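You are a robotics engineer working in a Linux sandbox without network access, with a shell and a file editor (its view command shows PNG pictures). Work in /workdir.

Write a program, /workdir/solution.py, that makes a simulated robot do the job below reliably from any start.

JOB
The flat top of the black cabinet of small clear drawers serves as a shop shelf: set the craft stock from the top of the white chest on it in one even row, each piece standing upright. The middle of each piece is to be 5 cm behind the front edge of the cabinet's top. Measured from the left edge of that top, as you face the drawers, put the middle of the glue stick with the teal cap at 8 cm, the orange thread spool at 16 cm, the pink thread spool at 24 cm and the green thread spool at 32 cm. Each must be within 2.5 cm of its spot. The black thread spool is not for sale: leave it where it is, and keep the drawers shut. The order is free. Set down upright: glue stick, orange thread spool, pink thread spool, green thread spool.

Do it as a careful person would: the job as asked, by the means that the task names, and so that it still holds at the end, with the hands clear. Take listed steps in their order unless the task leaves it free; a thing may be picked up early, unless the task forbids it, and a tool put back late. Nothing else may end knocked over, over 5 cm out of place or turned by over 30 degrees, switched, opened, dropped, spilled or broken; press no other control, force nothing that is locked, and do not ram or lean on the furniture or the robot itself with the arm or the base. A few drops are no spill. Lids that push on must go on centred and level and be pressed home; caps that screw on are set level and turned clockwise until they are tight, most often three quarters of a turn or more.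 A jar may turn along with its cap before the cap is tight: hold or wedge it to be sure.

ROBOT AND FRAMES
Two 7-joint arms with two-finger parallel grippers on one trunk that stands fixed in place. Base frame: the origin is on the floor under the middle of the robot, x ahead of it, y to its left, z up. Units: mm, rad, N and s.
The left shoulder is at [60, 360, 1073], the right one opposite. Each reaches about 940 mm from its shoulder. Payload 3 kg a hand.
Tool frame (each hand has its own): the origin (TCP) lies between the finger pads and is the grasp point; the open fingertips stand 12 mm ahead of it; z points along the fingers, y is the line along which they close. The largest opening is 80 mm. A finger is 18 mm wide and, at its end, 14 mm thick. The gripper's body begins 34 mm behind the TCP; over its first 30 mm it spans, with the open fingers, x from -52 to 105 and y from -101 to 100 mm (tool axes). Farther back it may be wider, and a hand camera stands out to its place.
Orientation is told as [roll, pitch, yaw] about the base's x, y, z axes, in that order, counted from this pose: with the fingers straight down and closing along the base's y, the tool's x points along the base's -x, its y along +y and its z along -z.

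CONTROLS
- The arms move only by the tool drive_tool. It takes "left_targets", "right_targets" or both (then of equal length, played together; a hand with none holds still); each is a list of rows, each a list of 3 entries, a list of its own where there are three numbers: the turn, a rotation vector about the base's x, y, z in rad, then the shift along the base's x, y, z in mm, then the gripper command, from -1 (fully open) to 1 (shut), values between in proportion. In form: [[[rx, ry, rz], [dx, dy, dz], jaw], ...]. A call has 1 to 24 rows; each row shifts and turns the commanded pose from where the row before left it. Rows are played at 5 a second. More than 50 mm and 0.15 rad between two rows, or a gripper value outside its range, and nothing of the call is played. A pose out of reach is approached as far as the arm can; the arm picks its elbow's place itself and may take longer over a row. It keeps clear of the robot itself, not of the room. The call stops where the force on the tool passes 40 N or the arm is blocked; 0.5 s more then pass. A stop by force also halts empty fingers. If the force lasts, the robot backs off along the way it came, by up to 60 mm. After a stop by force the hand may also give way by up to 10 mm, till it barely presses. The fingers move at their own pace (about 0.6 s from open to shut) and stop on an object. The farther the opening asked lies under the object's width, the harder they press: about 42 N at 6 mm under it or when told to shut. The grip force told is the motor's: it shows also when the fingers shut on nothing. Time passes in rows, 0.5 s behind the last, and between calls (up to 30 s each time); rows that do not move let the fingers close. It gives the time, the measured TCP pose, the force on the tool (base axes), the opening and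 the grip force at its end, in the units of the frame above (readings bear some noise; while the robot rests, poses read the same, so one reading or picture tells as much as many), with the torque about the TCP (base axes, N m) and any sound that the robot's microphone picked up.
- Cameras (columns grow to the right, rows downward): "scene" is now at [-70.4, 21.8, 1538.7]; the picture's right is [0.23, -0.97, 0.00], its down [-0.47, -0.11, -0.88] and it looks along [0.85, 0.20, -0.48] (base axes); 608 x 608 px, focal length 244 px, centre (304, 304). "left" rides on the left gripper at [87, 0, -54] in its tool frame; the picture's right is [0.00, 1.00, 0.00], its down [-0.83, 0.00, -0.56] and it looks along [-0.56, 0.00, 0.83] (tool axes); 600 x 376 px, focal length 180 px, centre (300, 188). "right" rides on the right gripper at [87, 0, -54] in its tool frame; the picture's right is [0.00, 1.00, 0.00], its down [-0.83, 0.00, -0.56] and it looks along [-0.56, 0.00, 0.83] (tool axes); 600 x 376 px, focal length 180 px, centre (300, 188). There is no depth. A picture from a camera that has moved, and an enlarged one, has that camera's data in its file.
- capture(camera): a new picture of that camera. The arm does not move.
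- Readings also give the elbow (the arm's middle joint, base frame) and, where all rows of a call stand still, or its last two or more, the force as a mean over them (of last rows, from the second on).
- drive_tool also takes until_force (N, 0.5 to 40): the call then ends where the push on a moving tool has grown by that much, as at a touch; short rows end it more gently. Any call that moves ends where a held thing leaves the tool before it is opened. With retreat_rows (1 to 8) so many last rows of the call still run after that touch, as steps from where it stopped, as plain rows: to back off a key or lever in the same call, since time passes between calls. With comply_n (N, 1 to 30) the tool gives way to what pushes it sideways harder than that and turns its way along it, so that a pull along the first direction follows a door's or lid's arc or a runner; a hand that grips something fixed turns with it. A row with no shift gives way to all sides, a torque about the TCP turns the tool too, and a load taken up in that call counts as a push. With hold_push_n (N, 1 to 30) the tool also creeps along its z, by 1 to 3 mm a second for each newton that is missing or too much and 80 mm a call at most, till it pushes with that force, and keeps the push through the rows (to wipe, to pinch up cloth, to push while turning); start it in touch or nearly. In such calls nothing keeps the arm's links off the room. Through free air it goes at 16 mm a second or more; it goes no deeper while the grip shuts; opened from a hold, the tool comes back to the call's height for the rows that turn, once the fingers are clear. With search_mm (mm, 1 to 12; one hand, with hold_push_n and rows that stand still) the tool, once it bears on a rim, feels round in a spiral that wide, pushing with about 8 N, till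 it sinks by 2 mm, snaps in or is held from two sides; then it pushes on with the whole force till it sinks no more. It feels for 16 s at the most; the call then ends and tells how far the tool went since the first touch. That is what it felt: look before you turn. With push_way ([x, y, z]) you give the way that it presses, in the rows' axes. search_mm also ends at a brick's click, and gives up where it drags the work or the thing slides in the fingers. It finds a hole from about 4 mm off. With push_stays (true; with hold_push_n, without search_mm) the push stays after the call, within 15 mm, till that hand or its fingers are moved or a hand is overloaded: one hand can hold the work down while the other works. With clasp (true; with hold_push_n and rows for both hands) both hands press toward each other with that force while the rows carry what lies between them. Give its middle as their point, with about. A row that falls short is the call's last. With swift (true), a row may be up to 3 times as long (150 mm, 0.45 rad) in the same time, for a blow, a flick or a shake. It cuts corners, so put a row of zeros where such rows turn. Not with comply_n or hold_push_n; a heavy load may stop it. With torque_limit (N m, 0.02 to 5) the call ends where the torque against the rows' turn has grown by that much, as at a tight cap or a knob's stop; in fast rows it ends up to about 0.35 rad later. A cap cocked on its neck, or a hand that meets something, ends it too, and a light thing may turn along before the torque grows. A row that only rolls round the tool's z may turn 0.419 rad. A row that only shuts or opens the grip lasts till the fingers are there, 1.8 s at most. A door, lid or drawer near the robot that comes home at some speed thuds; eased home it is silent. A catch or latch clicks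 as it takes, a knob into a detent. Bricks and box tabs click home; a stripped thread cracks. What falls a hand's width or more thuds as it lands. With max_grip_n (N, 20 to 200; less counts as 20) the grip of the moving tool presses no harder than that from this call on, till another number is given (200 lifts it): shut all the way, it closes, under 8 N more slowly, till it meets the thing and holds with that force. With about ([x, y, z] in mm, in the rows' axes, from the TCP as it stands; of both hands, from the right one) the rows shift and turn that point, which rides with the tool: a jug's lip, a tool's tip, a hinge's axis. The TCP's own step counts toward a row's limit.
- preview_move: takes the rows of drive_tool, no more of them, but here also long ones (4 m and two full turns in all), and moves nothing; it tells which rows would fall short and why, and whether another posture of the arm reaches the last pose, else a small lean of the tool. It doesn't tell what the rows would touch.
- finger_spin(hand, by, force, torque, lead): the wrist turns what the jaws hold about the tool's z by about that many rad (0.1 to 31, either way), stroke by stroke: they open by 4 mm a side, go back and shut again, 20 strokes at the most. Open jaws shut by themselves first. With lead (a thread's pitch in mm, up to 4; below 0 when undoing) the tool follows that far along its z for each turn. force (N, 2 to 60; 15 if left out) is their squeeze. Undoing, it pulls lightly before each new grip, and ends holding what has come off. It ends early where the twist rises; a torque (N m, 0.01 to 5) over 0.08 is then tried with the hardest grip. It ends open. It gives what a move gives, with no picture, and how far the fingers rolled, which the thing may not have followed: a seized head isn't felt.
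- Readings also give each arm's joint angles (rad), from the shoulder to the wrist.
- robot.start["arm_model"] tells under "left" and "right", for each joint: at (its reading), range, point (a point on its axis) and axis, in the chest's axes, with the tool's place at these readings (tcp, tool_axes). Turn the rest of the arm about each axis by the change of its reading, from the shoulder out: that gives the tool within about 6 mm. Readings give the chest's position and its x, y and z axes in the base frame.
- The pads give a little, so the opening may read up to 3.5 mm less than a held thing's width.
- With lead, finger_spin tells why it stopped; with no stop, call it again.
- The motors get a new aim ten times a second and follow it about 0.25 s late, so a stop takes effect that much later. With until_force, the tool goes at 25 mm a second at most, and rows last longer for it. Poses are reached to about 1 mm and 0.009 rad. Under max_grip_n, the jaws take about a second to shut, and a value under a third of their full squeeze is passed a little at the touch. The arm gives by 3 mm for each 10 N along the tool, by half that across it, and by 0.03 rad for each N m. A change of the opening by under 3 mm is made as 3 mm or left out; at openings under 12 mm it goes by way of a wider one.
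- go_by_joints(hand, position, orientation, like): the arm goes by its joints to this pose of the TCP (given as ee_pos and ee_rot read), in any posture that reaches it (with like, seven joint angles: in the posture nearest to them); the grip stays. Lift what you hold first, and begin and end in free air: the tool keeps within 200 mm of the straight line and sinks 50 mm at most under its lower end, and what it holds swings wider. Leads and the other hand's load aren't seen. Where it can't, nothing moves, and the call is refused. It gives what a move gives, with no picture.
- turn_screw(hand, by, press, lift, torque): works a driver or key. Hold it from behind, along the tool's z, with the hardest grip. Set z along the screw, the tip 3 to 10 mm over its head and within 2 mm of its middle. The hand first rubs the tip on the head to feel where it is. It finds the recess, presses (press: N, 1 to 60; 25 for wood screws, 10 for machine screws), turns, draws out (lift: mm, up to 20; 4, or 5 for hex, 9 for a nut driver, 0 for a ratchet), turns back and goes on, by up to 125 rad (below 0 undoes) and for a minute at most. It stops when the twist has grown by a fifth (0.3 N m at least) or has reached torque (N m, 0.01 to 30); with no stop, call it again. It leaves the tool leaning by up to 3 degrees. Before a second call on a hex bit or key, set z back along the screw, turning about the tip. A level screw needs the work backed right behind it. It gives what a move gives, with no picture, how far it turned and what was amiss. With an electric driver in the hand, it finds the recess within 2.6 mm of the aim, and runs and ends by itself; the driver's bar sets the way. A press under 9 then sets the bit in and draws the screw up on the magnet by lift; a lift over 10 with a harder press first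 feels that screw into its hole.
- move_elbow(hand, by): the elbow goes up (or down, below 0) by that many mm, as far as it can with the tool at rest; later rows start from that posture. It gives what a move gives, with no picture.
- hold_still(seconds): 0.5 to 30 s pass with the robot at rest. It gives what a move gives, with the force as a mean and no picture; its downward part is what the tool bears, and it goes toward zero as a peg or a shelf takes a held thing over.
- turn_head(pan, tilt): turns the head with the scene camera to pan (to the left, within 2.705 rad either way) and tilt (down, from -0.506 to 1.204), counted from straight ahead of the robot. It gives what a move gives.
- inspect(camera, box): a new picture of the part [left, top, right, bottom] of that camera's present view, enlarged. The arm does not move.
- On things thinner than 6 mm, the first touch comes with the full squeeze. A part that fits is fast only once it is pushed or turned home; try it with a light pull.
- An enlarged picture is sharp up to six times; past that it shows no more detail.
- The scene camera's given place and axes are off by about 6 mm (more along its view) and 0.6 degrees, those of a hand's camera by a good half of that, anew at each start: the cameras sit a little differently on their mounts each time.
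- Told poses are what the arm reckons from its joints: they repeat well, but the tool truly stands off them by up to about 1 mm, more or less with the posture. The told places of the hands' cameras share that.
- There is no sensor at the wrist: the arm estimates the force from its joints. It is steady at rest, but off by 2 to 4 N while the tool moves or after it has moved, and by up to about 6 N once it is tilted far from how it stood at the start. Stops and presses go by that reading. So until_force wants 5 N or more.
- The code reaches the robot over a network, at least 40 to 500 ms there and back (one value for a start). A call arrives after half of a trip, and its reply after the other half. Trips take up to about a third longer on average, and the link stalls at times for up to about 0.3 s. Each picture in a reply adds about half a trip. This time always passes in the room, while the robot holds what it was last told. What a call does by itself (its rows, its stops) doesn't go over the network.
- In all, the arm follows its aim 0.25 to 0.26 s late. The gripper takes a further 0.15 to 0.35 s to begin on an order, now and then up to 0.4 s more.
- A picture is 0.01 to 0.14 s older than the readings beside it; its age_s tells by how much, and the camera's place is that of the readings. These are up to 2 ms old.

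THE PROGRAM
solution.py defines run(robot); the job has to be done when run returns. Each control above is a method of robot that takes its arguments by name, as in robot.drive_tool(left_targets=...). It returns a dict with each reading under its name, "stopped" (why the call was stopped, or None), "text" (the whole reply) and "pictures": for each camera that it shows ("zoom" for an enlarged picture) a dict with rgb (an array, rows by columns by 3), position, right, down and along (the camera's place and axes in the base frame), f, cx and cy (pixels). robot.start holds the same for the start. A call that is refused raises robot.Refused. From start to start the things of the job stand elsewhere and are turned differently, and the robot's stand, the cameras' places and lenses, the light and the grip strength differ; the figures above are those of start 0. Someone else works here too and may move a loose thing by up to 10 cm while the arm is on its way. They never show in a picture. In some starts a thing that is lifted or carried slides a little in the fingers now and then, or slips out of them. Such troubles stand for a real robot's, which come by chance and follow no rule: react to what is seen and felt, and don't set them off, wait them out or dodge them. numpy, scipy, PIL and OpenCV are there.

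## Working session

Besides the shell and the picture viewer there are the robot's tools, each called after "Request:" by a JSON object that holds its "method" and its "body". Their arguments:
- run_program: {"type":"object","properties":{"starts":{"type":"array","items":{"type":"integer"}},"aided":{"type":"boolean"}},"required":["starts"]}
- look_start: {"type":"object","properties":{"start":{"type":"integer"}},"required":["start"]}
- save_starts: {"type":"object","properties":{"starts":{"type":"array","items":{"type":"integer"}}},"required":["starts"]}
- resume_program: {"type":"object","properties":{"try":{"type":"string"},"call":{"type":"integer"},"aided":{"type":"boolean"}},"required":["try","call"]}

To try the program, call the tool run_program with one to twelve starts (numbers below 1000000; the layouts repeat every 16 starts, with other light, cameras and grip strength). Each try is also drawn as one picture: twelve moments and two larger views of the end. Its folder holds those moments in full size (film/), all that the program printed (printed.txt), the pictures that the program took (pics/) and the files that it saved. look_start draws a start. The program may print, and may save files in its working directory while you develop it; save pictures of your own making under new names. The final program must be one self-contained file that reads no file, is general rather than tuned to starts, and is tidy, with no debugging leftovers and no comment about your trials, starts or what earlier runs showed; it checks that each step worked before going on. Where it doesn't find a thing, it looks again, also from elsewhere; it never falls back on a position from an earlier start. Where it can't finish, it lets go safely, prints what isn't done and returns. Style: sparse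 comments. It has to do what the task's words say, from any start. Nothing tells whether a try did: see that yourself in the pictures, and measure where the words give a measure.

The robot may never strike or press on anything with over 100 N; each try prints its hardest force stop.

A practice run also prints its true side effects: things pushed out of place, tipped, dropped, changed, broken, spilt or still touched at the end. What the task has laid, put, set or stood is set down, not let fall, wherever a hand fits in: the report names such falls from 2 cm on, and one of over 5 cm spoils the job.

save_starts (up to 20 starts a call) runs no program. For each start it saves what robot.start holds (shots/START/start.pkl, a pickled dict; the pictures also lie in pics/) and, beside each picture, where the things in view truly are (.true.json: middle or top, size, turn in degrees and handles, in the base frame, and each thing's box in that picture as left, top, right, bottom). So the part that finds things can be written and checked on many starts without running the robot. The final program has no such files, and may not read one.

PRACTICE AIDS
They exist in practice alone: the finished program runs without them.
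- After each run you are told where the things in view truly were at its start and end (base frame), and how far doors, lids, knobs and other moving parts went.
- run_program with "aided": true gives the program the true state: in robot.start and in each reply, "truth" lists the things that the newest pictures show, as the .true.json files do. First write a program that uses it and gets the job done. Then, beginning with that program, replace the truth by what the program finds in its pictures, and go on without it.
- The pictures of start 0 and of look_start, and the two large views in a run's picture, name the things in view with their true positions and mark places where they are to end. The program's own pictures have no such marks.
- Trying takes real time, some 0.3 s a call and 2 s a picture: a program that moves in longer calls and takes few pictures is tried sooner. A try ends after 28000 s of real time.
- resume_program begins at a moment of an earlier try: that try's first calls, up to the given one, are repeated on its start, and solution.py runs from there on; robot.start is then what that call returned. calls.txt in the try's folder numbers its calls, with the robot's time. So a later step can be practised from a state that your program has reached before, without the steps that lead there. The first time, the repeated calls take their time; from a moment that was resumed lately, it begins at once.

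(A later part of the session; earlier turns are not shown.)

```bash
cd /workdir && wc -l dev/parts/* dev/debug.py && cat dev/build.sh && cat dev/parts/1_head.py dev/parts/3_plan.py
```

```text
  189 dev/parts/1_head.py
  327 dev/parts/2_see.py
  297 dev/parts/3_plan.py
  121 dev/parts/4_motion.py
  285 dev/parts/5_job.py
   54 dev/debug.py
 1273 total
#!/bin/bash
cd /workdir; cat dev/parts/*.py > solution.py; [ "$1" = final ] || cat dev/debug.py $1 >> solution.py; python3 -c "import ast;ast.parse(open('solution.py').read())"; wc -l solution.py
"""Sets a glue stick and three thread spools in a row on top of the drawer cabinet.

The left arm does the work, guided by its hand camera. The row is at the end of its reach, so
pieces are taken with a leaning hand. A pose is [x, y, z, tilt, heading]: the TCP in mm, the
fingers' lean from straight down, and the way the camera's side of the hand faces, in degrees.
"""
from dataclasses import dataclass, field
from functools import lru_cache

import cv2
import numpy as np
from scipy.spatial.transform import Rotation

UP = np.array([0.0, 0.0, 1.0])
FINGERS_DOWN = np.diag([-1.0, 1.0, -1.0])

GLUE, ORANGE, PINK, GREEN, BLACK = ("glue stick", "orange thread spool", "pink thread spool",
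                                    "green thread spool", "black thread spool")
ROW = {GREEN: 320.0, PINK: 240.0, ORANGE: 160.0, GLUE: 80.0}  # from the top's left edge
ROW_DEPTH = 50.0
ROW_TOLERANCE = 14.0

CABINET_WIDTH, CABINET_DEPTH, CABINET_HEIGHT = 400.0, 160.0, 300.0
CHEST_LEDGE, CHEST_SIDE = 275.0, 100.0  # how far the chest's top juts out round the cabinet

PADS = np.array([0.0, 0.0, 3.0])  # their middle, in the tool's frame
PALM = 37.0  # its distance from there
OPENING, WIDE_OPENING = 52.0, 72.0


class Trouble(Exception):
    """A step did not work out."""


def unit(v):
    v = np.asarray(v, float)
    return v / np.linalg.norm(v, axis=-1, keepdims=True)


def level(heading):
    a = np.radians(heading)
    return np.stack([np.cos(a), np.sin(a), np.zeros_like(a)], -1)


def angle_between(a, b):
    return np.degrees(np.arccos(np.clip((a * b).sum(-1), -1, 1)))


def tool_axes(pose):
    """The tool's x, y and z as the columns of a matrix, for one pose or many."""
    pose = np.asarray(pose, float)
    tilt, ahead = np.radians(pose[..., 3:4]), level(pose[..., 4])
    x = np.cos(tilt) * ahead + np.sin(tilt) * UP
    z = np.sin(tilt) * ahead - np.cos(tilt) * UP
    return np.stack([x, np.cross(z, x), z], -1)


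def shifted(pose, by):
    pose = np.array(pose, float)
    pose[..., :3] += by
    return pose


def box_corners(low, high):
    return np.array(np.meshgrid(*zip(low, high)), float).reshape(3, -1).T


@dataclass(frozen=True)
class Shape:
    radius: float
    height: float
    grip: float  # height at which the pads take it
    lean: float  # it still comes to stand if let go at this angle


SPOOL = Shape(13.7, 43.0, 24.0, 11.0)
STICK = Shape(12.2, 91.0, 54.0, 5.0)
SHAPES = {GREEN: SPOOL, PINK: SPOOL, ORANGE: SPOOL, GLUE: STICK, BLACK: SPOOL}


@dataclass
class Piece:
    name: str
    foot: np.ndarray
    axis: np.ndarray = field(default_factory=UP.copy)

    @classmethod
    def resting(cls, name, point, axis):
        """The piece standing or lying with its middle over a point of a surface."""
        shape = SHAPES[name]
        rise = shape.height / 2 if abs(axis[2]) > 0.5 else shape.radius
        return cls(name, point + rise * UP - axis * shape.height / 2, axis)

    @property
    def shape(self):
        return SHAPES[self.name]

    @property
    def middle(self):
        return self.at(self.shape.height / 2)

    @property
    def upright(self):
        return self.axis[2] > 0.5

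    @property
    def lying(self):
        return abs(self.axis[2]) <= 0.5

    def at(self, height):
        return self.foot + np.multiply.outer(height, self.axis)

    @property
    def lowest(self):
        along = self.axis[2]
        return (self.foot[2] + min(along, 0) * self.shape.height
                - self.shape.radius * np.sqrt(max(1 - along ** 2, 0)))

    def reversed(self):
        return Piece(self.name, self.at(self.shape.height), -self.axis)

    def to_tool(self, position, axes):
        return Piece(self.name, (self.foot - position) @ axes, self.axis @ axes)

    def to_base(self, position, axes):
        return Piece(self.name, position + axes @ self.foot, axes @ self.axis)

    def distance(self, other):
        """How far either end is from the same end of the other."""
        ends = np.array([0, self.shape.height])
        return np.linalg.norm(self.at(ends) - other.at(ends), axis=1).max()

    def core(self):
        return self.at(np.linspace(0, self.shape.height, int(self.shape.height / 8) + 2))

    def gap(self, other):
        span = np.linalg.norm(self.core()[:, None] - other.core(), axis=2).min()
        return span - self.shape.radius - other.shape.radius

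    def skin(self):
        a = unit(np.cross(self.axis, UP if self.lying else [1.0, 0, 0]))
        ring = level(np.arange(0, 360, 36.0)) @ [a, np.cross(self.axis, a), self.axis]
        return (self.core()[:, None] + self.shape.radius * ring).reshape(-1, 3)


@dataclass
class Cabinet:
    """Its frame starts at the top's front left corner: x runs back, y to the left, z up."""
    corner: np.ndarray
    yaw: float

    @property
    def axes(self):
        return np.array([level(self.yaw), level(self.yaw + 90), UP])

    def to_base(self, points):
        return self.corner + np.asarray(points, float) @ self.axes

    def to_local(self, points):
        return (points - self.corner) @ self.axes.T

    def pose(self, x, y, z, tilt, heading=0.0):
        return np.array([*self.to_base([x, y, z]), tilt, heading])

    def home(self, tilt=30.0):
        return self.pose(-170, -180, 60, tilt)

    def spot(self, name):
        return self.to_base([ROW_DEPTH, -ROW[name], 0])

    def carries(self, point):
        return point[2] > self.corner[2] - 30

    def body(self):
        return self.to_base(box_corners([0, -CABINET_WIDTH, -CABINET_HEIGHT], [CABINET_DEPTH, 0, 0]))

    def chest(self):
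        return self.to_base(box_corners([-CHEST_LEDGE, -CABINET_WIDTH - CHEST_SIDE, -CABINET_HEIGHT],
                                        [CABINET_DEPTH, CHEST_SIDE, -CABINET_HEIGHT]))

    def surface_under(self, point):
        """Height of the cabinet's or chest's top under a point, or None."""
        x, y, _ = self.to_local(point)
        if -5 < x < CABINET_DEPTH + 5 and -CABINET_WIDTH - 5 < y < 5:
            return self.corner[2]
        if (-CHEST_LEDGE - 10 < x < CABINET_DEPTH
                and -CABINET_WIDTH - CHEST_SIDE - 10 < y < CHEST_SIDE + 10):
            return self.corner[2] - CABINET_HEIGHT
        return None


# ---------------------------------------------------------------- planning

FAR = 3000.0
# Space to keep out of, in the cabinet's frame, as rows of low and high corner.
FURNITURE = np.array([
    [[-8, -CABINET_WIDTH, -FAR], [FAR, 0, -20]],  # drawers with their pulls
    [[0, -CABINET_WIDTH, -FAR], [FAR, 0, 0]],
    [[-CHEST_LEDGE - 10, -FAR, -FAR], [FAR, FAR, -CABINET_HEIGHT]],
    [[-FAR, CHEST_SIDE + 35, -FAR], [FAR, FAR, FAR]],  # side wall
    [[CABINET_DEPTH, -FAR, -FAR], [FAR, FAR, FAR]],  # back wall
    [[-FAR, CHEST_SIDE - 15, -FAR], [-400, FAR, -170]],  # window sill
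    [[-FAR, -FAR, -FAR], [FAR, -CABINET_WIDTH - CHEST_SIDE - 50, -190]],  # table and its load
    [[-50, -FAR, 370], [FAR, FAR, FAR]],  # wall shelf
    [[100, -FAR, 200], [FAR, FAR, FAR]],  # its brackets
])


def hand_boxes(opening):
    gap = opening / 2
    return np.array([
        [[-22, -102, -65], [22, 102, -34]], [[-32, -104, -108], [32, 104, -60]],
        [[-35, -100, -137], [35, 92, -108]], [[-52, -17, -80], [-25, 17, -44]],
        [[30, -8, -95], [80, 8, -62]], [[78, -14, -80], [96, 14, -48]],
        [[90, -14, -76], [108, 14, -60]],
        [[-9, gap, -8], [9, gap + 14, 12]], [[-9, -gap - 14, -8], [9, -gap, 12]],
        [[-11, gap, -34], [11, gap + 26, -8]], [[-11, -gap - 26, -34], [11, -gap, -8]]], float)


def box_edges(boxes):
    """The corners of boxes, and points along their edges in y."""
    return np.array([[x, y, z] for low, high in boxes for x in (low[0], high[0])
                     for z in (low[2], high[2])
                     for y in np.linspace(low[1], high[1], 2 + int((high[1] - low[1]) / 40))])


def box_distance(points, boxes):
    """Signed distance from the nearest box to each point."""
    best = np.full(points.shape[:-1], np.inf, np.float32)
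    x, y, z = np.moveaxis(points.astype(np.float32), -1, 0)
    for low, high in boxes.astype(np.float32):
        a, b, c = (np.maximum(l - v, v - h) for v, l, h in zip((x, y, z), low, high))
        outside = np.sqrt(np.maximum(a, 0) ** 2 + np.maximum(b, 0) ** 2 + np.maximum(c, 0) ** 2)
        best = np.minimum(best, outside + np.minimum(np.maximum(np.maximum(a, b), c), 0))
    return best


class Arm:
    """Kinematics of the left arm for many postures at once, its links as spheres."""

    def __init__(self, start):
        model, axes = start["arm_model"]["left"], np.array(start["chest axes"])
        origin = np.array(start["chest position"])
        self.zero, self.range = np.array(model["at"]), np.array(model["range"])
        self.points = origin + np.array(model["point"]) @ axes
        self.axes = unit(np.array(model["axis"]) @ axes)
        self.tcp = origin + np.array(model["tcp"]) @ axes
        self.tool = (np.array(model["tool_axes"]) @ axes).T
        elbow, wrist = self.points[3], self.points[4]
        back, side = self.axes[4], -self.axes[5]
        self.spheres = [(3, elbow + s * self.axes[3], 62) for s in (-45, 45)]
        self.spheres += [(4, wrist + b * back + s * side, r) for b, s, r in (
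            (330, 0, 62), (260, 0, 60), (195, 30, 58), (135, 72, 44), (70, 85, 44), (0, 75, 58),
            (0, 0, 54))]
        self.spheres += [(5, self.tcp - d * self.tool[:, 2], 50) for d in (150, 195, 240)]
        self.radii = np.array([r for _, _, r in self.spheres])

    def forward(self, q):
        """TCP, tool axes, Jacobian (in m and rad) and the spheres' centres."""
        turn, shift = np.tile(np.eye(3), (len(q), 1, 1)), np.zeros((len(q), 3))
        links, points, axes = [], [], []
        for i, (point, axis) in enumerate(zip(self.points, self.axes)):
            points.append(turn @ point + shift)
            axes.append(turn @ axis)
            turn = turn @ Rotation.from_rotvec(np.outer(q[:, i] - self.zero[i], axis)).as_matrix()
            shift = points[-1] - turn @ point
            links.append((turn, shift))
        tcp, points, axes = turn @ self.tcp + shift, np.stack(points, 1), np.stack(axes, 1)
        jacobian = np.concatenate([np.cross(axes, tcp[:, None] - points) / 1000, axes], 2)
        centres = np.stack([links[i][0] @ c + links[i][1] for i, c, _ in self.spheres], 1)
        return tcp, turn @ self.tool, jacobian.transpose(0, 2, 1), centres

    def track(self, q, poses):
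        """One step to nearby poses with the least joint motion, as the controller makes it.
        Gives the joints, the spheres, and how far the posture is from a limit (1 will do)."""
        want = tool_axes(poses)
        for last in (False, False, False, True):
            tcp, axes, jacobian, centres = self.forward(q)
            twist = 0.5 * np.cross(axes, want, axis=1).sum(2)
            error = np.concatenate([(poses[:, :3] - tcp) / 1000, twist], 1)
            if not last:
                square = jacobian @ jacobian.transpose(0, 2, 1) + 1e-5 * np.eye(6)
                step = np.einsum("nji,nj->ni", jacobian,
                                 np.linalg.solve(square, error[..., None])[..., 0])
                q = q + step / np.maximum(1, np.abs(step).max(1, keepdims=True) / 0.4)
        to_limit = np.minimum(q - self.range[:, 0], self.range[:, 1] - q).min(1)
        ease = np.minimum(to_limit / 0.25, np.linalg.svd(jacobian, compute_uv=False)[:, -1] / 0.025)
        return q, centres, np.where(np.abs(error).max(1) < 0.002, ease, 0)


def stride(a, b):
    """Length of the way between poses in mm, a degree counting as 4 mm."""
    d = np.abs(b - a)
    return np.maximum(np.linalg.norm(d[..., :3], axis=-1), 4 * np.hypot(d[..., 3], d[..., 4]))


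@dataclass
class Way:
    """Waypoints from home to where a piece is taken or set down. The last one before that
    pose is `loaded` with the piece in the hand and `empty` without."""
    home: np.ndarray
    far: np.ndarray
    loaded: np.ndarray
    pose: np.ndarray
    empty: np.ndarray
    held: Piece  # in the tool's frame
    room: float = 0.0
    merit: float = 0.0

    @property
    def opening(self):
        return opening_for(self.held)

    @property
    def kind(self):
        return tuple(np.round(self.held.axis, 2) + 0.0)

    def shift(self, by):
        self.loaded, self.pose, self.empty = shifted([self.loaded, self.pose, self.empty], by)


def opening_for(held):
    return WIDE_OPENING if abs(held.axis[1]) > 0.5 else OPENING


@dataclass
class Move:
    pick: Way
    place: Way
    goal: Piece

    @property
    def room(self):
        return min(self.pick.room, self.place.room)


class Planner:
    ROOMY, ENOUGH, LEAST = 18.0, 9.0, 4.0  # clearances in mm
    TILTS = np.arange(-45, 81, 5.0)

    def __init__(self, arm, cabinet, home_joints):
        self.arm, self.cabinet, self.home_joints = arm, cabinet, home_joints

    def way_to(self, pose, held):
        home = self.cabinet.home(np.clip(pose[3], 0, 65))
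        if self.cabinet.carries(pose):
            return Way(home, shifted(pose, [-110, 0, 45] @ self.cabinet.axes), shifted(pose, 22 * UP),
                       pose, shifted(pose, -60 * tool_axes(pose)[:, 2]), held)
        over = shifted(pose, 60 * UP)
        return Way(home, shifted(pose, 120 * UP), over, pose, over, held)

    def hand_room(self, poses, others, opening):
        boxes, axes = hand_boxes(opening), tool_axes(poses)
        edges = poses[:, None, :3] + box_edges(boxes) @ axes.transpose(0, 2, 1)
        # The surfaces' heights are known better than anything else: count them as roomier.
        room = box_distance(self.cabinet.to_local(edges) + 3 * UP, FURNITURE).min(1)
        for piece in others:
            near = np.linalg.norm(poses[:, :3] - piece.middle, axis=1) < 230
            if near.any():
                skin = (piece.skin() - poses[near, None, :3]) @ axes[near]
                room[near] = np.minimum(room[near], box_distance(skin, boxes).min(1))
        return room

    def arm_room(self, centres, others):
        room = box_distance(self.cabinet.to_local(centres), FURNITURE)
        for piece in others:
            gap = np.linalg.norm(centres[:, :, None] - piece.core()[::2], axis=3).min(2)
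            room = np.minimum(room, gap - piece.shape.radius)
        return (room - self.arm.radii).min(1) - 10

    def path_room(self, paths, joints, others, opening):
        """Least clearance along each path, or less where the arm comes near its limits."""
        q, room = np.tile(joints, (len(paths), 1)), np.full(len(paths), self.ROOMY)
        stops = paths.transpose(1, 0, 2)
        for here, there in zip(stops, stops[1:]):
            n = int(stride(here, there).max() / 30) + 1
            for k in range(1, n + 1):
                live = room > 0
                if not live.any():
                    return room
                poses = (here + (there - here) * k / n)[live]
                q[live], centres, ease = self.arm.track(q[live], poses)
                room[live] = np.min([room[live], self.hand_room(poses, others, opening),
                                     self.arm_room(centres, others),
                                     self.ENOUGH + 20 * (ease - 1)], 0)
        return room

    def clearest(self, ways, others):
        """The best of the ways for each kind of hold."""
        best = {}
        for opening in {way.opening for way in ways}:
            group = [way for way in ways if way.opening == opening]
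            room = self.hand_room(np.array([way.pose for way in group]), others, opening)
            group = [way for way, r in zip(group, room) if r >= self.LEAST]
            if not group:
                continue
            paths = np.array([[self.cabinet.home(), way.home, way.far, way.loaded, way.pose]
                              + [way.empty] * int(self.cabinet.carries(way.pose)) for way in group])
            for way, room in zip(group, self.path_room(paths, self.home_joints, others, opening)):
                x, y, _ = way.pose[:3] - self.arm.points[0]
                way.room = room
                way.merit -= abs(way.pose[4] - np.degrees(np.arctan2(y, x))) / 25
                rival = best.get(way.kind)
                if room >= self.LEAST and not (rival and rival.room + rival.merit > room + way.merit):
                    best[way.kind] = way
        return best

    def turns(self, headings):
        return np.array([[0, 0, 0, tilt, heading] for tilt in self.TILTS for heading in headings])

    def headings(self, piece):
        if piece.lying:
            along = np.degrees(np.arctan2(piece.axis[1], piece.axis[0]))
            return [h for h in along + np.arange(-180, 361, 90) if -50 <= h <= 230]
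        if self.cabinet.carries(piece.middle):
            return np.arange(-30, 46, 7.5)
        return np.arange(-45, 226, 15.0)

    def picks(self, piece):
        """Ways to take a piece by its sides or, if it is short and lying, by its ends."""
        ways, shape = [], piece.shape
        for pose in self.turns(self.headings(piece)):
            axes = tool_axes(pose)
            by_ends = abs(axes[:, 1] @ piece.axis) > 0.5
            if by_ends and shape.height > WIDE_OPENING - 20:
                continue
            height = shape.height / 2 if by_ends or piece.axis[2] < -0.5 else shape.grip
            pose[:3] = piece.at(height) + 3 * UP * piece.lying - axes @ PADS
            held = piece.to_tool(pose[:3], axes)
            if held.lowest > PADS[2] - PALM + 7:
                ways.append(self.way_to(pose, held))
        return ways

    def places(self, held, goal, lean):
        """Ways to set a held piece down, leaning by so many degrees at most."""
        poses, ways = self.turns(self.headings(goal)), []
        askew = angle_between(tool_axes(poses) @ held.axis, goal.axis)
        for pose, angle in zip(poses[askew <= lean], askew[askew <= lean]):
            turned = held.to_base(np.zeros(3), tool_axes(pose))
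            pose[:3] = *(goal.foot - turned.foot)[:2], goal.lowest - turned.lowest
            ways.append(self.way_to(pose, held))
            ways[-1].merit = -angle / 2
        return ways

    def place(self, held, goal, others):
        ways = self.clearest(self.places(held, goal, held.shape.lean), others)
        return next(iter(ways.values()), None)

    def move(self, piece, goal, others):
        """The best way to bring a piece to a goal, or None."""
        picks = self.picks(piece)
        lean = 1 if piece.upright and goal.upright else piece.shape.lean
        holds = {way.kind: way.held for way in picks}
        places = self.clearest([way for held in holds.values()
                                for way in self.places(held, goal, lean)], others)
        picks = self.clearest([way for way in picks if way.kind in places], others)
        moves = [Move(pick, places[kind], goal) for kind, pick in picks.items()]
        return max(moves, default=None, key=lambda move: move.room + move.pick.merit / 2
                   + move.place.merit - abs(move.place.pose[3] - BEST_TILT) / 10)

    def stages(self, name, others, near):
        """Free places in the middle of the chest, with the piece standing or else lying."""
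        points = self.cabinet.to_base([[x, y, -CABINET_HEIGHT] for x in (-200, -160)
                                       for y in range(-340, -39, 30)])
        for axis in (UP, *level(np.array([180.0, 135.0, 90.0]))):
            free = []
            for point in points:
                stage = Piece.resting(name, point, axis)
                gap = min([120] + [stage.gap(other) for other in others])
                if gap > 35:
                    free.append((np.linalg.norm(stage.middle - near) / 10 - gap, stage))
            yield from (stage for _, stage in sorted(free, key=lambda f: f[0])[:5:2])

    def detour(self, piece, goal, others):
        """A move to a place on the chest from which the goal is easier to reach, or None."""
        fallback = None
        for stage in self.stages(piece.name, others, piece.middle):
            move = self.move(piece, stage, others) if stage.distance(piece) > 25 else None
            if move and self.move(stage, goal, others):
                return move
            if move and not fallback and piece.axis[2] < stage.axis[2] - 0.5:
                fallback = move
        return fallback


BEST_TILT = 45
```

```bash
cd /workdir && cat dev/parts/4_motion.py dev/parts/5_job.py dev/debug.py
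```

```text
# ---------------------------------------------------------------- the hand and its camera

class Hand:
    """The left hand: drives it through poses and keeps its newest readings."""
    FAST, CARRYING, SLOW = 30.0, 20.0, 12.0  # mm a row

    def __init__(self, robot):
        self.robot, self.readings, self.opening = robot, robot.start, 80.0

    @property
    def position(self):
        return np.array(self.readings["left_ee_pos"])

    @property
    def axes(self):
        return Rotation.from_euler("xyz", self.readings["left_ee_rot"]).as_matrix() @ FINGERS_DOWN

    @property
    def pose(self):
        _, y, z = self.axes.T
        heading = (np.degrees(np.arctan2(y[0], -y[1])) + 90) % 360 - 90
        tilt = np.degrees(np.arctan2(z @ level(heading), -z[2]))
        return np.array([*self.position, tilt, heading])

    @property
    def joints(self):
        return np.array(self.readings["left_joint angles"])

    @property
    def width(self):
        return self.readings["left_grip_width"]

    @property
    def gripping(self):
        return self.opening == 0 and self.width > 8

    def play(self, poses, **options):
        """One row to each pose. Gives the reason of a stop, or None."""
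        for part in np.array_split(poses, (len(poses) + 23) // 24):
            position, axes, rows = self.position, self.axes, []
            for pose in part:
                turn = Rotation.from_matrix(tool_axes(pose) @ axes.T).as_rotvec()
                rows.append([turn.tolist(), (pose[:3] - position).tolist(), 1 - self.opening / 40])
                position, axes = pose[:3], tool_axes(pose)
            self.readings = self.robot.drive_tool(left_targets=rows, **options)
            if self.readings["stopped"] or stride(self.pose, part[-1]) > 15:
                return self.readings["stopped"] or "out of reach"
        return None

    def go(self, *waypoints, step=None):
        """Through the waypoints, slowing at each of them."""
        step = step or (self.CARRYING if self.gripping else self.FAST)
        poses, here = [], self.pose
        for there in waypoints:
            n = int(np.ceil(1.3 * max(stride(here, there), 0.1) / step))
            share = np.arange(1, n + 1) / n
            share -= 0.3 * np.sin(2 * np.pi * share) / (2 * np.pi)
            poses += list(here + np.outer(share, there - here))
            here = there
        stopped = self.play(np.array(poses))
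        if stopped:
            raise Trouble(f"the hand stopped on its way: {stopped}")

    def feel_down(self, height):
        """Sinks to a height at most, till it touches something. Tells whether it did."""
        depth = self.position[2] - height
        drops = np.linspace(0, depth, max(int(depth / 2), 1) + 1)[1:]
        poses = shifted(np.tile(self.pose, (len(drops), 1)), -np.outer(drops, UP))
        return self.play(poses, until_force=6) is not None

    def set_opening(self, opening):
        if opening != self.opening:
            self.opening = opening
            still = [[0, 0, 0], [0, 0, 0], 1 - opening / 40]
            self.readings = self.robot.drive_tool(left_targets=[still] * 3)


class Eye:
    """The left hand's camera."""

    def __init__(self, hand, cabinet):
        self.hand, self.cabinet = hand, cabinet
        self.mount, self.white = None, 1.0

    def picture(self, area=None):
        """The whole picture, or an enlarged one of the part that shows some points."""
        robot = self.hand.robot
        picture = robot.capture(camera="left")["pictures"]["left"]
        if area is None:
            return picture
        pixels, size = View(picture).project(area)[0], picture["rgb"].shape[1::-1]
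        box = np.clip([pixels.min(0) - 10, pixels.max(0) + 10], 0, size).astype(int)
        return robot.inspect(camera="left", box=box.ravel().tolist())["pictures"]["zoom"]

    def calibrate(self):
        view, hand = View(self.picture()), self.hand
        told = (view.origin - hand.position) @ hand.axes
        mount, merit = fit_mount(view, hand.axes, hand.width, told)
        self.mount = mount if merit > 0.5 and np.linalg.norm(mount - told) < 14 else told

    def view(self, area=None):
        view, hand = View(self.picture(area), self.white), self.hand
        view.origin = hand.position + hand.axes @ self.mount
        gap = hand.width / 2
        pad = box_corners([-9, gap, -6], [9, gap + 12, 11])
        finger = np.vstack([box_corners([-10, gap + 8, -6], [10, gap + 16, -6]),
                            box_corners([-10, gap + 16, -34], [10, gap + 32, -34])])
        palm = box_corners([-22, -102, -60], [22, 102, -34])
        for part in (palm, pad, finger, pad * [1, -1, 1], finger * [1, -1, 1]):
            view.block(hand.position + part @ hand.axes.T)
        view.mark_furniture(self.cabinet)
        return view

    def in_hand(self, view, held):
        """Fits the held piece, which can slide along the pads and turn between them."""
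        position, axes = self.hand.position, self.hand.axes
        match = fit_piece([view], held.to_base(position, axes), axes.T * [[4], [0.7], [4]],
                          0.2 * axes[:, 1], position + axes @ PADS, stiffness=12)
        return match.piece.to_tool(position, axes) if match.share > LIKELY else held


# ---------------------------------------------------------------- the job

class Changed(Trouble):
    """Something is not where the plan took it to be, but it is known where it is now."""


class Job:
    MOST_STEPS = 45

    def __init__(self, robot):
        self.robot, self.hand = robot, Hand(robot)
        self.cabinet = self.eye = self.planner = None
        self.pieces, self.goals = {}, {}
        self.held = None  # the piece in the hand, in the tool's frame
        self.goal = self.place = None  # where it is to go, and the way there
        self.trail = []  # waypoints that lead back toward home
        self.doubted = set()
        self.surveyed = False

    # -- getting to know the scene

    def park_right_hand(self):
        step = (np.array([400, -330, 1350]) - self.robot.start["right_ee_pos"]) / 14
        self.hand.readings = self.robot.drive_tool(right_targets=[[[0, 0, 0], step.tolist(), -1]] * 14)

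    def spot_cabinet(self):
        for pan in (None, 0.25, 0.6, -0.1):
            if pan is not None:
                self.robot.turn_head(pan=pan, tilt=0.5)
            cabinet, merit = find_cabinet(View(self.robot.capture(camera="scene")["pictures"]["scene"]))
            if merit > 0.35:
                return cabinet
        raise Trouble("the cabinet was not found")

    def measure_cabinet(self, views, spread):
        cabinet, merit = fit_cabinet(views, self.cabinet, spread)
        if merit < 0.2:
            raise Trouble("the hand's camera could not measure the cabinet")
        self.cabinet.corner, self.cabinet.yaw = cabinet.corner, cabinet.yaw

    def prepare(self):
        self.park_right_hand()
        cabinet = self.cabinet = self.spot_cabinet()
        self.eye = Eye(self.hand, cabinet)
        self.hand.go(cabinet.pose(-290, -200, 190, -20, 180))
        self.eye.calibrate()
        overview = self.eye.view(np.vstack([cabinet.body(), cabinet.chest()]))
        self.measure_cabinet([overview], 12)
        self.eye.white = colour_cast(overview, cabinet)
        self.hand.go(cabinet.pose(-270, -180, 100, 0, 90), cabinet.home())
        chest, top = self.chest_views(), self.top_views([-200])
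        self.measure_cabinet([overview, *chest, *top], 4)
        self.planner = Planner(Arm(self.robot.start), cabinet, self.hand.joints)
        self.goals = {name: Piece(name, cabinet.spot(name)) for name in ROW}
        self.survey(chest, top)

    def views_from(self, poses, area):
        views = []
        for pose in poses:
            self.hand.go(pose)
            views.append(self.eye.view(self.cabinet.to_base(box_corners(*area))))
        self.hand.go(self.cabinet.home())
        return views

    def chest_views(self):
        ledge = ([-CHEST_LEDGE, -CABINET_WIDTH - CHEST_SIDE, -CABINET_HEIGHT],
                 [0, CHEST_SIDE, 70 - CABINET_HEIGHT])
        return self.views_from([self.cabinet.pose(-190, y, -60, 24) for y in (-60, -340)], ledge)

    def top_views(self, sideways, beyond=0):
        top = ([0, -CABINET_WIDTH - beyond, -3 * beyond], [CABINET_DEPTH, beyond, 90])
        return self.views_from([self.cabinet.pose(-90, y, 130, 55) for y in sideways], top)

    def survey(self, chest=None, top=None):
        """Finds all pieces afresh, from home."""
        groups = [chest or self.chest_views(), top or self.top_views([-200])]
        self.pieces = {}
        self.collect(groups)
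        if len(self.pieces) < len(SHAPES):
            self.collect([[view] for view in groups[0] + self.top_views([-5, -430], CHEST_SIDE)])
        if BLACK in self.pieces and self.pieces[BLACK].upright:
            self.goals[BLACK] = self.pieces[BLACK]
        self.surveyed = True

    def collect(self, groups):
        for name in SHAPES:
            if name not in self.pieces:
                matches = [search(views, name, self.cabinet, self.others(name)) for views in groups]
                best = max(filter(None, matches), key=lambda match: match.merit, default=None)
                if best:
                    self.pieces[name] = best.piece

    def others(self, name):
        return [piece for piece in self.pieces.values() if piece.name != name]

    def look(self, way):
        """Checks the piece in the hand and those near the end of a way against a new picture."""
        view, target, changes = self.eye.view(), way.held.name, []
        if self.held:
            self.held = self.eye.in_hand(view, self.held)
            view.block(self.held.to_base(self.hand.position, self.hand.axes).skin())
        nearby = [piece for piece in self.pieces.values()
                  if self.cabinet.carries(piece.middle) == self.cabinet.carries(way.pose)]
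        for piece in sorted(nearby, key=lambda piece: view.project(piece.middle)[1]):
            match = self.find_again(view, piece)
            if match.share > (LIKELY if piece.name == target else SURE):
                moved = match.piece.distance(piece)
                near = np.linalg.norm(match.piece.middle - way.pose[:3]) < 250
                if moved > 9 and near:
                    changes.append(piece.name)
                if moved > 9 or piece.name == target:
                    self.pieces[piece.name] = match.piece
                view.block(match.piece.skin())
            elif piece.name == target or (match.possible > 400 and match.share < 0.1
                                          and (target, piece.name) not in self.doubted):
                self.doubted.add((target, piece.name))
                raise Trouble(f"the {piece.name} is not where it was")
        if changes:
            raise Changed(f"the {changes[0]} has moved")

    def find_again(self, view, piece):
        match = fit_resting([view], piece)
        if match.share < GOOD:
            elsewhere = search([view], piece.name, self.cabinet, self.others(piece.name))
            if (elsewhere and elsewhere.share > max(SURE, match.share + 0.15)
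                    and np.linalg.norm(elsewhere.piece.middle - piece.middle) < 150):
                return elsewhere
        return match

    # -- moving pieces

    def misplaced(self):
        return [name for name, goal in self.goals.items() if name in self.pieces
                and self.pieces[name].distance(goal) > ROW_TOLERANCE]

    def next_move(self):
        self.planner.home_joints = self.hand.joints
        jobs = [(self.pieces[name], self.goals[name], self.others(name)) for name in self.misplaced()]
        moves = []
        for job in jobs:
            moves += filter(None, [self.planner.move(*job)])
            if moves and moves[-1].room >= Planner.ENOUGH:
                break
        if moves:
            return max(moves, key=lambda move: move.room)
        return next(filter(None, (self.planner.detour(*job) for job in jobs)), None)

    def take(self, way):
        hand, name = self.hand, way.held.name
        hand.set_opening(way.opening)
        for stop in ("far", "empty", "pose"):
            hand.go(getattr(way, stop), step=Hand.SLOW if stop == "pose" else None)
            self.trail = [way.empty, way.far] if stop == "pose" else [way.far]
            self.look(way)
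            assumed = way.held.to_base(way.pose[:3], tool_axes(way.pose))
            way.shift(self.pieces[name].middle - assumed.middle)
        if stride(hand.pose, way.pose) > 2:
            hand.go(way.pose, step=Hand.SLOW)
        hand.set_opening(0)
        if not hand.gripping:
            raise Trouble(f"the fingers missed the {name}")
        self.held, self.trail = way.held, [way.far]
        del self.pieces[name]
        hand.go(way.loaded, way.far)

    def check_hold(self, way):
        self.look(way)
        if not self.hand.gripping:
            raise Trouble(f"the {way.held.name} left the fingers")
        if (angle_between(self.held.axis, way.held.axis) > 0.8 * way.held.shape.lean
                or np.linalg.norm(self.held.foot - way.held.foot) > 8):
            raise Changed(f"the {way.held.name} slid in the fingers")

    def plan_place(self):
        """A new way for the piece as it sits in the hand: to its goal, or else to the chest."""
        others = self.others(self.held.name)
        for goal in (self.goal, *self.planner.stages(self.held.name, others, self.hand.position)):
            way = self.planner.place(self.held, goal, others)
            if way:
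                self.goal, self.place = goal, way
                return
        raise Trouble(f"there is no place for the {self.held.name}")

    def put(self):
        if self.place is None:
            self.plan_place()
        hand, way, name = self.hand, self.place, self.held.name
        self.place = None
        same_level = self.trail and self.cabinet.carries(self.trail[0]) == self.cabinet.carries(way.far)
        direct = same_level and self.planner.path_room(
            np.array([[hand.pose, way.far]]), hand.joints, self.others(name), 30)[0] >= Planner.ENOUGH
        self.trail = []
        hand.go(*([way.far] if direct else [way.home, way.far]))
        self.trail = [way.far]
        self.check_hold(way)
        hand.go(way.loaded)
        self.trail = [way.loaded, way.far]
        self.check_hold(way)
        self.touch_down(way)
        self.check_hold(way)
        hand.set_opening(way.opening)
        self.held, self.pieces[name], self.trail = None, self.goal, [way.empty, way.far]
        hand.go(way.empty, step=Hand.SLOW)
        self.trail = [way.far]
        self.look(way)
        self.retreat()

    def touch_down(self, way):
        hand, height = self.hand, way.pose[2]
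        hand.go(shifted(way.pose, 12 * UP), step=Hand.SLOW)
        touched = hand.feel_down(height - 10)
        if touched and hand.gripping and hand.position[2] > height + 4:
            touched = hand.feel_down(height - 10)
        if not touched:
            raise Trouble(f"the {way.held.name} did not touch down")

    def retreat(self):
        """Back along the trail, and on to home unless a piece is still to be set down."""
        hand = self.hand
        if self.held and not hand.gripping:
            self.held, self.surveyed = None, False
        if not self.held and hand.opening == 0:
            hand.set_opening(OPENING)
        if len(self.trail) > 1:
            hand.go(self.trail[0], step=Hand.SLOW)
            del self.trail[0]
        if self.held and self.trail:
            hand.go(*self.trail)
        else:
            hand.go(*self.trail, self.cabinet.home())
            self.trail = []

    def work(self):
        """One step at a time, each planned from what was last seen."""
        settled, astray = True, False
        for _ in range(self.MOST_STEPS):
            try:
                if astray:
                    self.retreat()
                    astray = False
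                if self.held:
                    self.put()
                    continue
                if not self.surveyed:
                    self.survey()
                    settled = True
                move = self.next_move()
                if move:
                    settled, self.goal, self.place = False, move.goal, move.place
                    self.take(move.pick)
                elif settled:
                    return
                else:
                    self.surveyed = False
            except Trouble as trouble:
                print(trouble)
                astray, self.place = True, None
                self.surveyed &= isinstance(trouble, Changed)

    def let_go(self):
        """Sets down what is still held, wherever it can, and withdraws."""
        if self.hand.gripping and self.hand.feel_down(self.cabinet.corner[2] - CABINET_HEIGHT):
            self.hand.set_opening(OPENING)
            self.held = None
        self.retreat()

    def report(self):
        for name in ROW:
            if name not in self.pieces:
                print(f"Not done: the {name} was not found.")
        for name in self.misplaced():
            print(f"Not done: the {name} is not standing in its place.")


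def run(robot):
    job = Job(robot)
    try:
        job.prepare()
        job.work()
        job.let_go()
    except (Trouble, robot.Refused) as trouble:
        print(f"Stopped: {trouble}")
    job.report()


import builtins, json, time
np.set_printoptions(precision=1, suppress=True, linewidth=200)
_log=[]
def dbg(*a):
    with open('dbg.txt','a') as f: builtins.print(*a,file=f)
def print(*a):
    dbg('!!',*a); builtins.print(*[str(x)[:90] for x in a])
def _things(r):
    t=r.get('truth')
    if isinstance(t,dict): t=t.get('things',t)
    return [x for x in (t or []) if x['name'] in('thread spool','glue stick')]
def _wrap(cls,name,after,before=None):
    f=getattr(cls,name)
    def g(self,*a,**k):
        if before: before(self,*a,**k)
        r=None
        try:
            r=f(self,*a,**k); return r
        finally: after(self,r,*a,**k)
    setattr(cls,name,g)
def _fmt(p): return f"{p.name[:3]} {p.middle} {np.round(p.axis*100)}"
_last={}
class _Spy:
    def __init__(s,r): s._r=r
    def __getattr__(s,n):
        f=getattr(s._r,n)
        if n not in('capture','inspect'): return f
        def g(**k):
            r=f(**k); _last['r']=r; _last['n']=_last.get('n',-1)+1; return r
        return g
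_run=run
def run(robot): _run(_Spy(robot))
def _view(self,r,area=None):
    h=self.hand; _log.append(dict(n=_last['n'],pose=h.pose.tolist(),pos=h.position.tolist(),axes=h.axes.tolist(),width=h.width,mount=self.mount.tolist(),white=np.broadcast_to(self.white,3).tolist(),corner=self.cabinet.corner.tolist(),yaw=self.cabinet.yaw,truth=_things(_last['r']),clock=h.readings['clock']))
    json.dump(_log,open('log.json','w'))
_wrap(Eye,'view',_view)
def _look(self,r,way):
    h=self.hand; n=way.held.name; T=_things(_last['r']); s=''
    p=self.held.to_base(h.position,h.axes) if self.held else self.pieces.get(n)
    if T and p:
        t=min(T,key=lambda t:np.linalg.norm(t['centre']-p.middle)); s=f"true {t['centre']} tilt {t['tilt']} intool {(t['centre']-h.position)@h.axes}"
    if self.held: s=f"held dmid {self.held.middle-way.held.middle} ang {angle_between(self.held.axis,way.held.axis):.0f} "+s
    dbg(f"  look#{len(_log)-1} t{h.readings['clock']:.0f}",h.pose.round(),f"w{h.width}",_fmt(p) if p else None,s)
_wrap(Job,'look',_look)
_wrap(Job,'survey',lambda self,r,*a,**k: dbg('survey',*[_fmt(p)+' |' for p in self.pieces.values()]))
_wrap(Job,'measure_cabinet',lambda self,r,*a,**k: dbg('cabinet',self.cabinet.corner,round(self.cabinet.yaw,1),'mount',self.eye.mount))
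_wrap(Job,'next_move',lambda self,m: dbg('move',*( (m.goal.name,f'room {m.pick.room:.0f} {m.place.room:.0f}',m.pick.pose,m.place.pose) if m else ('none',)),f"t{self.hand.readings['clock']:.0f}"))
_wrap(Job,'touch_down',lambda self,r,way: dbg('  touch',self.hand.position-way.pose[:3],self.hand.readings['left_contact_force']))
def _play(self,r,poses,**k):
    if r and not k: dbg('  STOP',r,self.pose,self.width,self.joints)
    elif self.opening==0 and self.readings['left_gripper_force']<15: dbg('  weak grip',self.readings['left_gripper_force'],self.width,self.pose)
_wrap(Hand,'play',_play)
```

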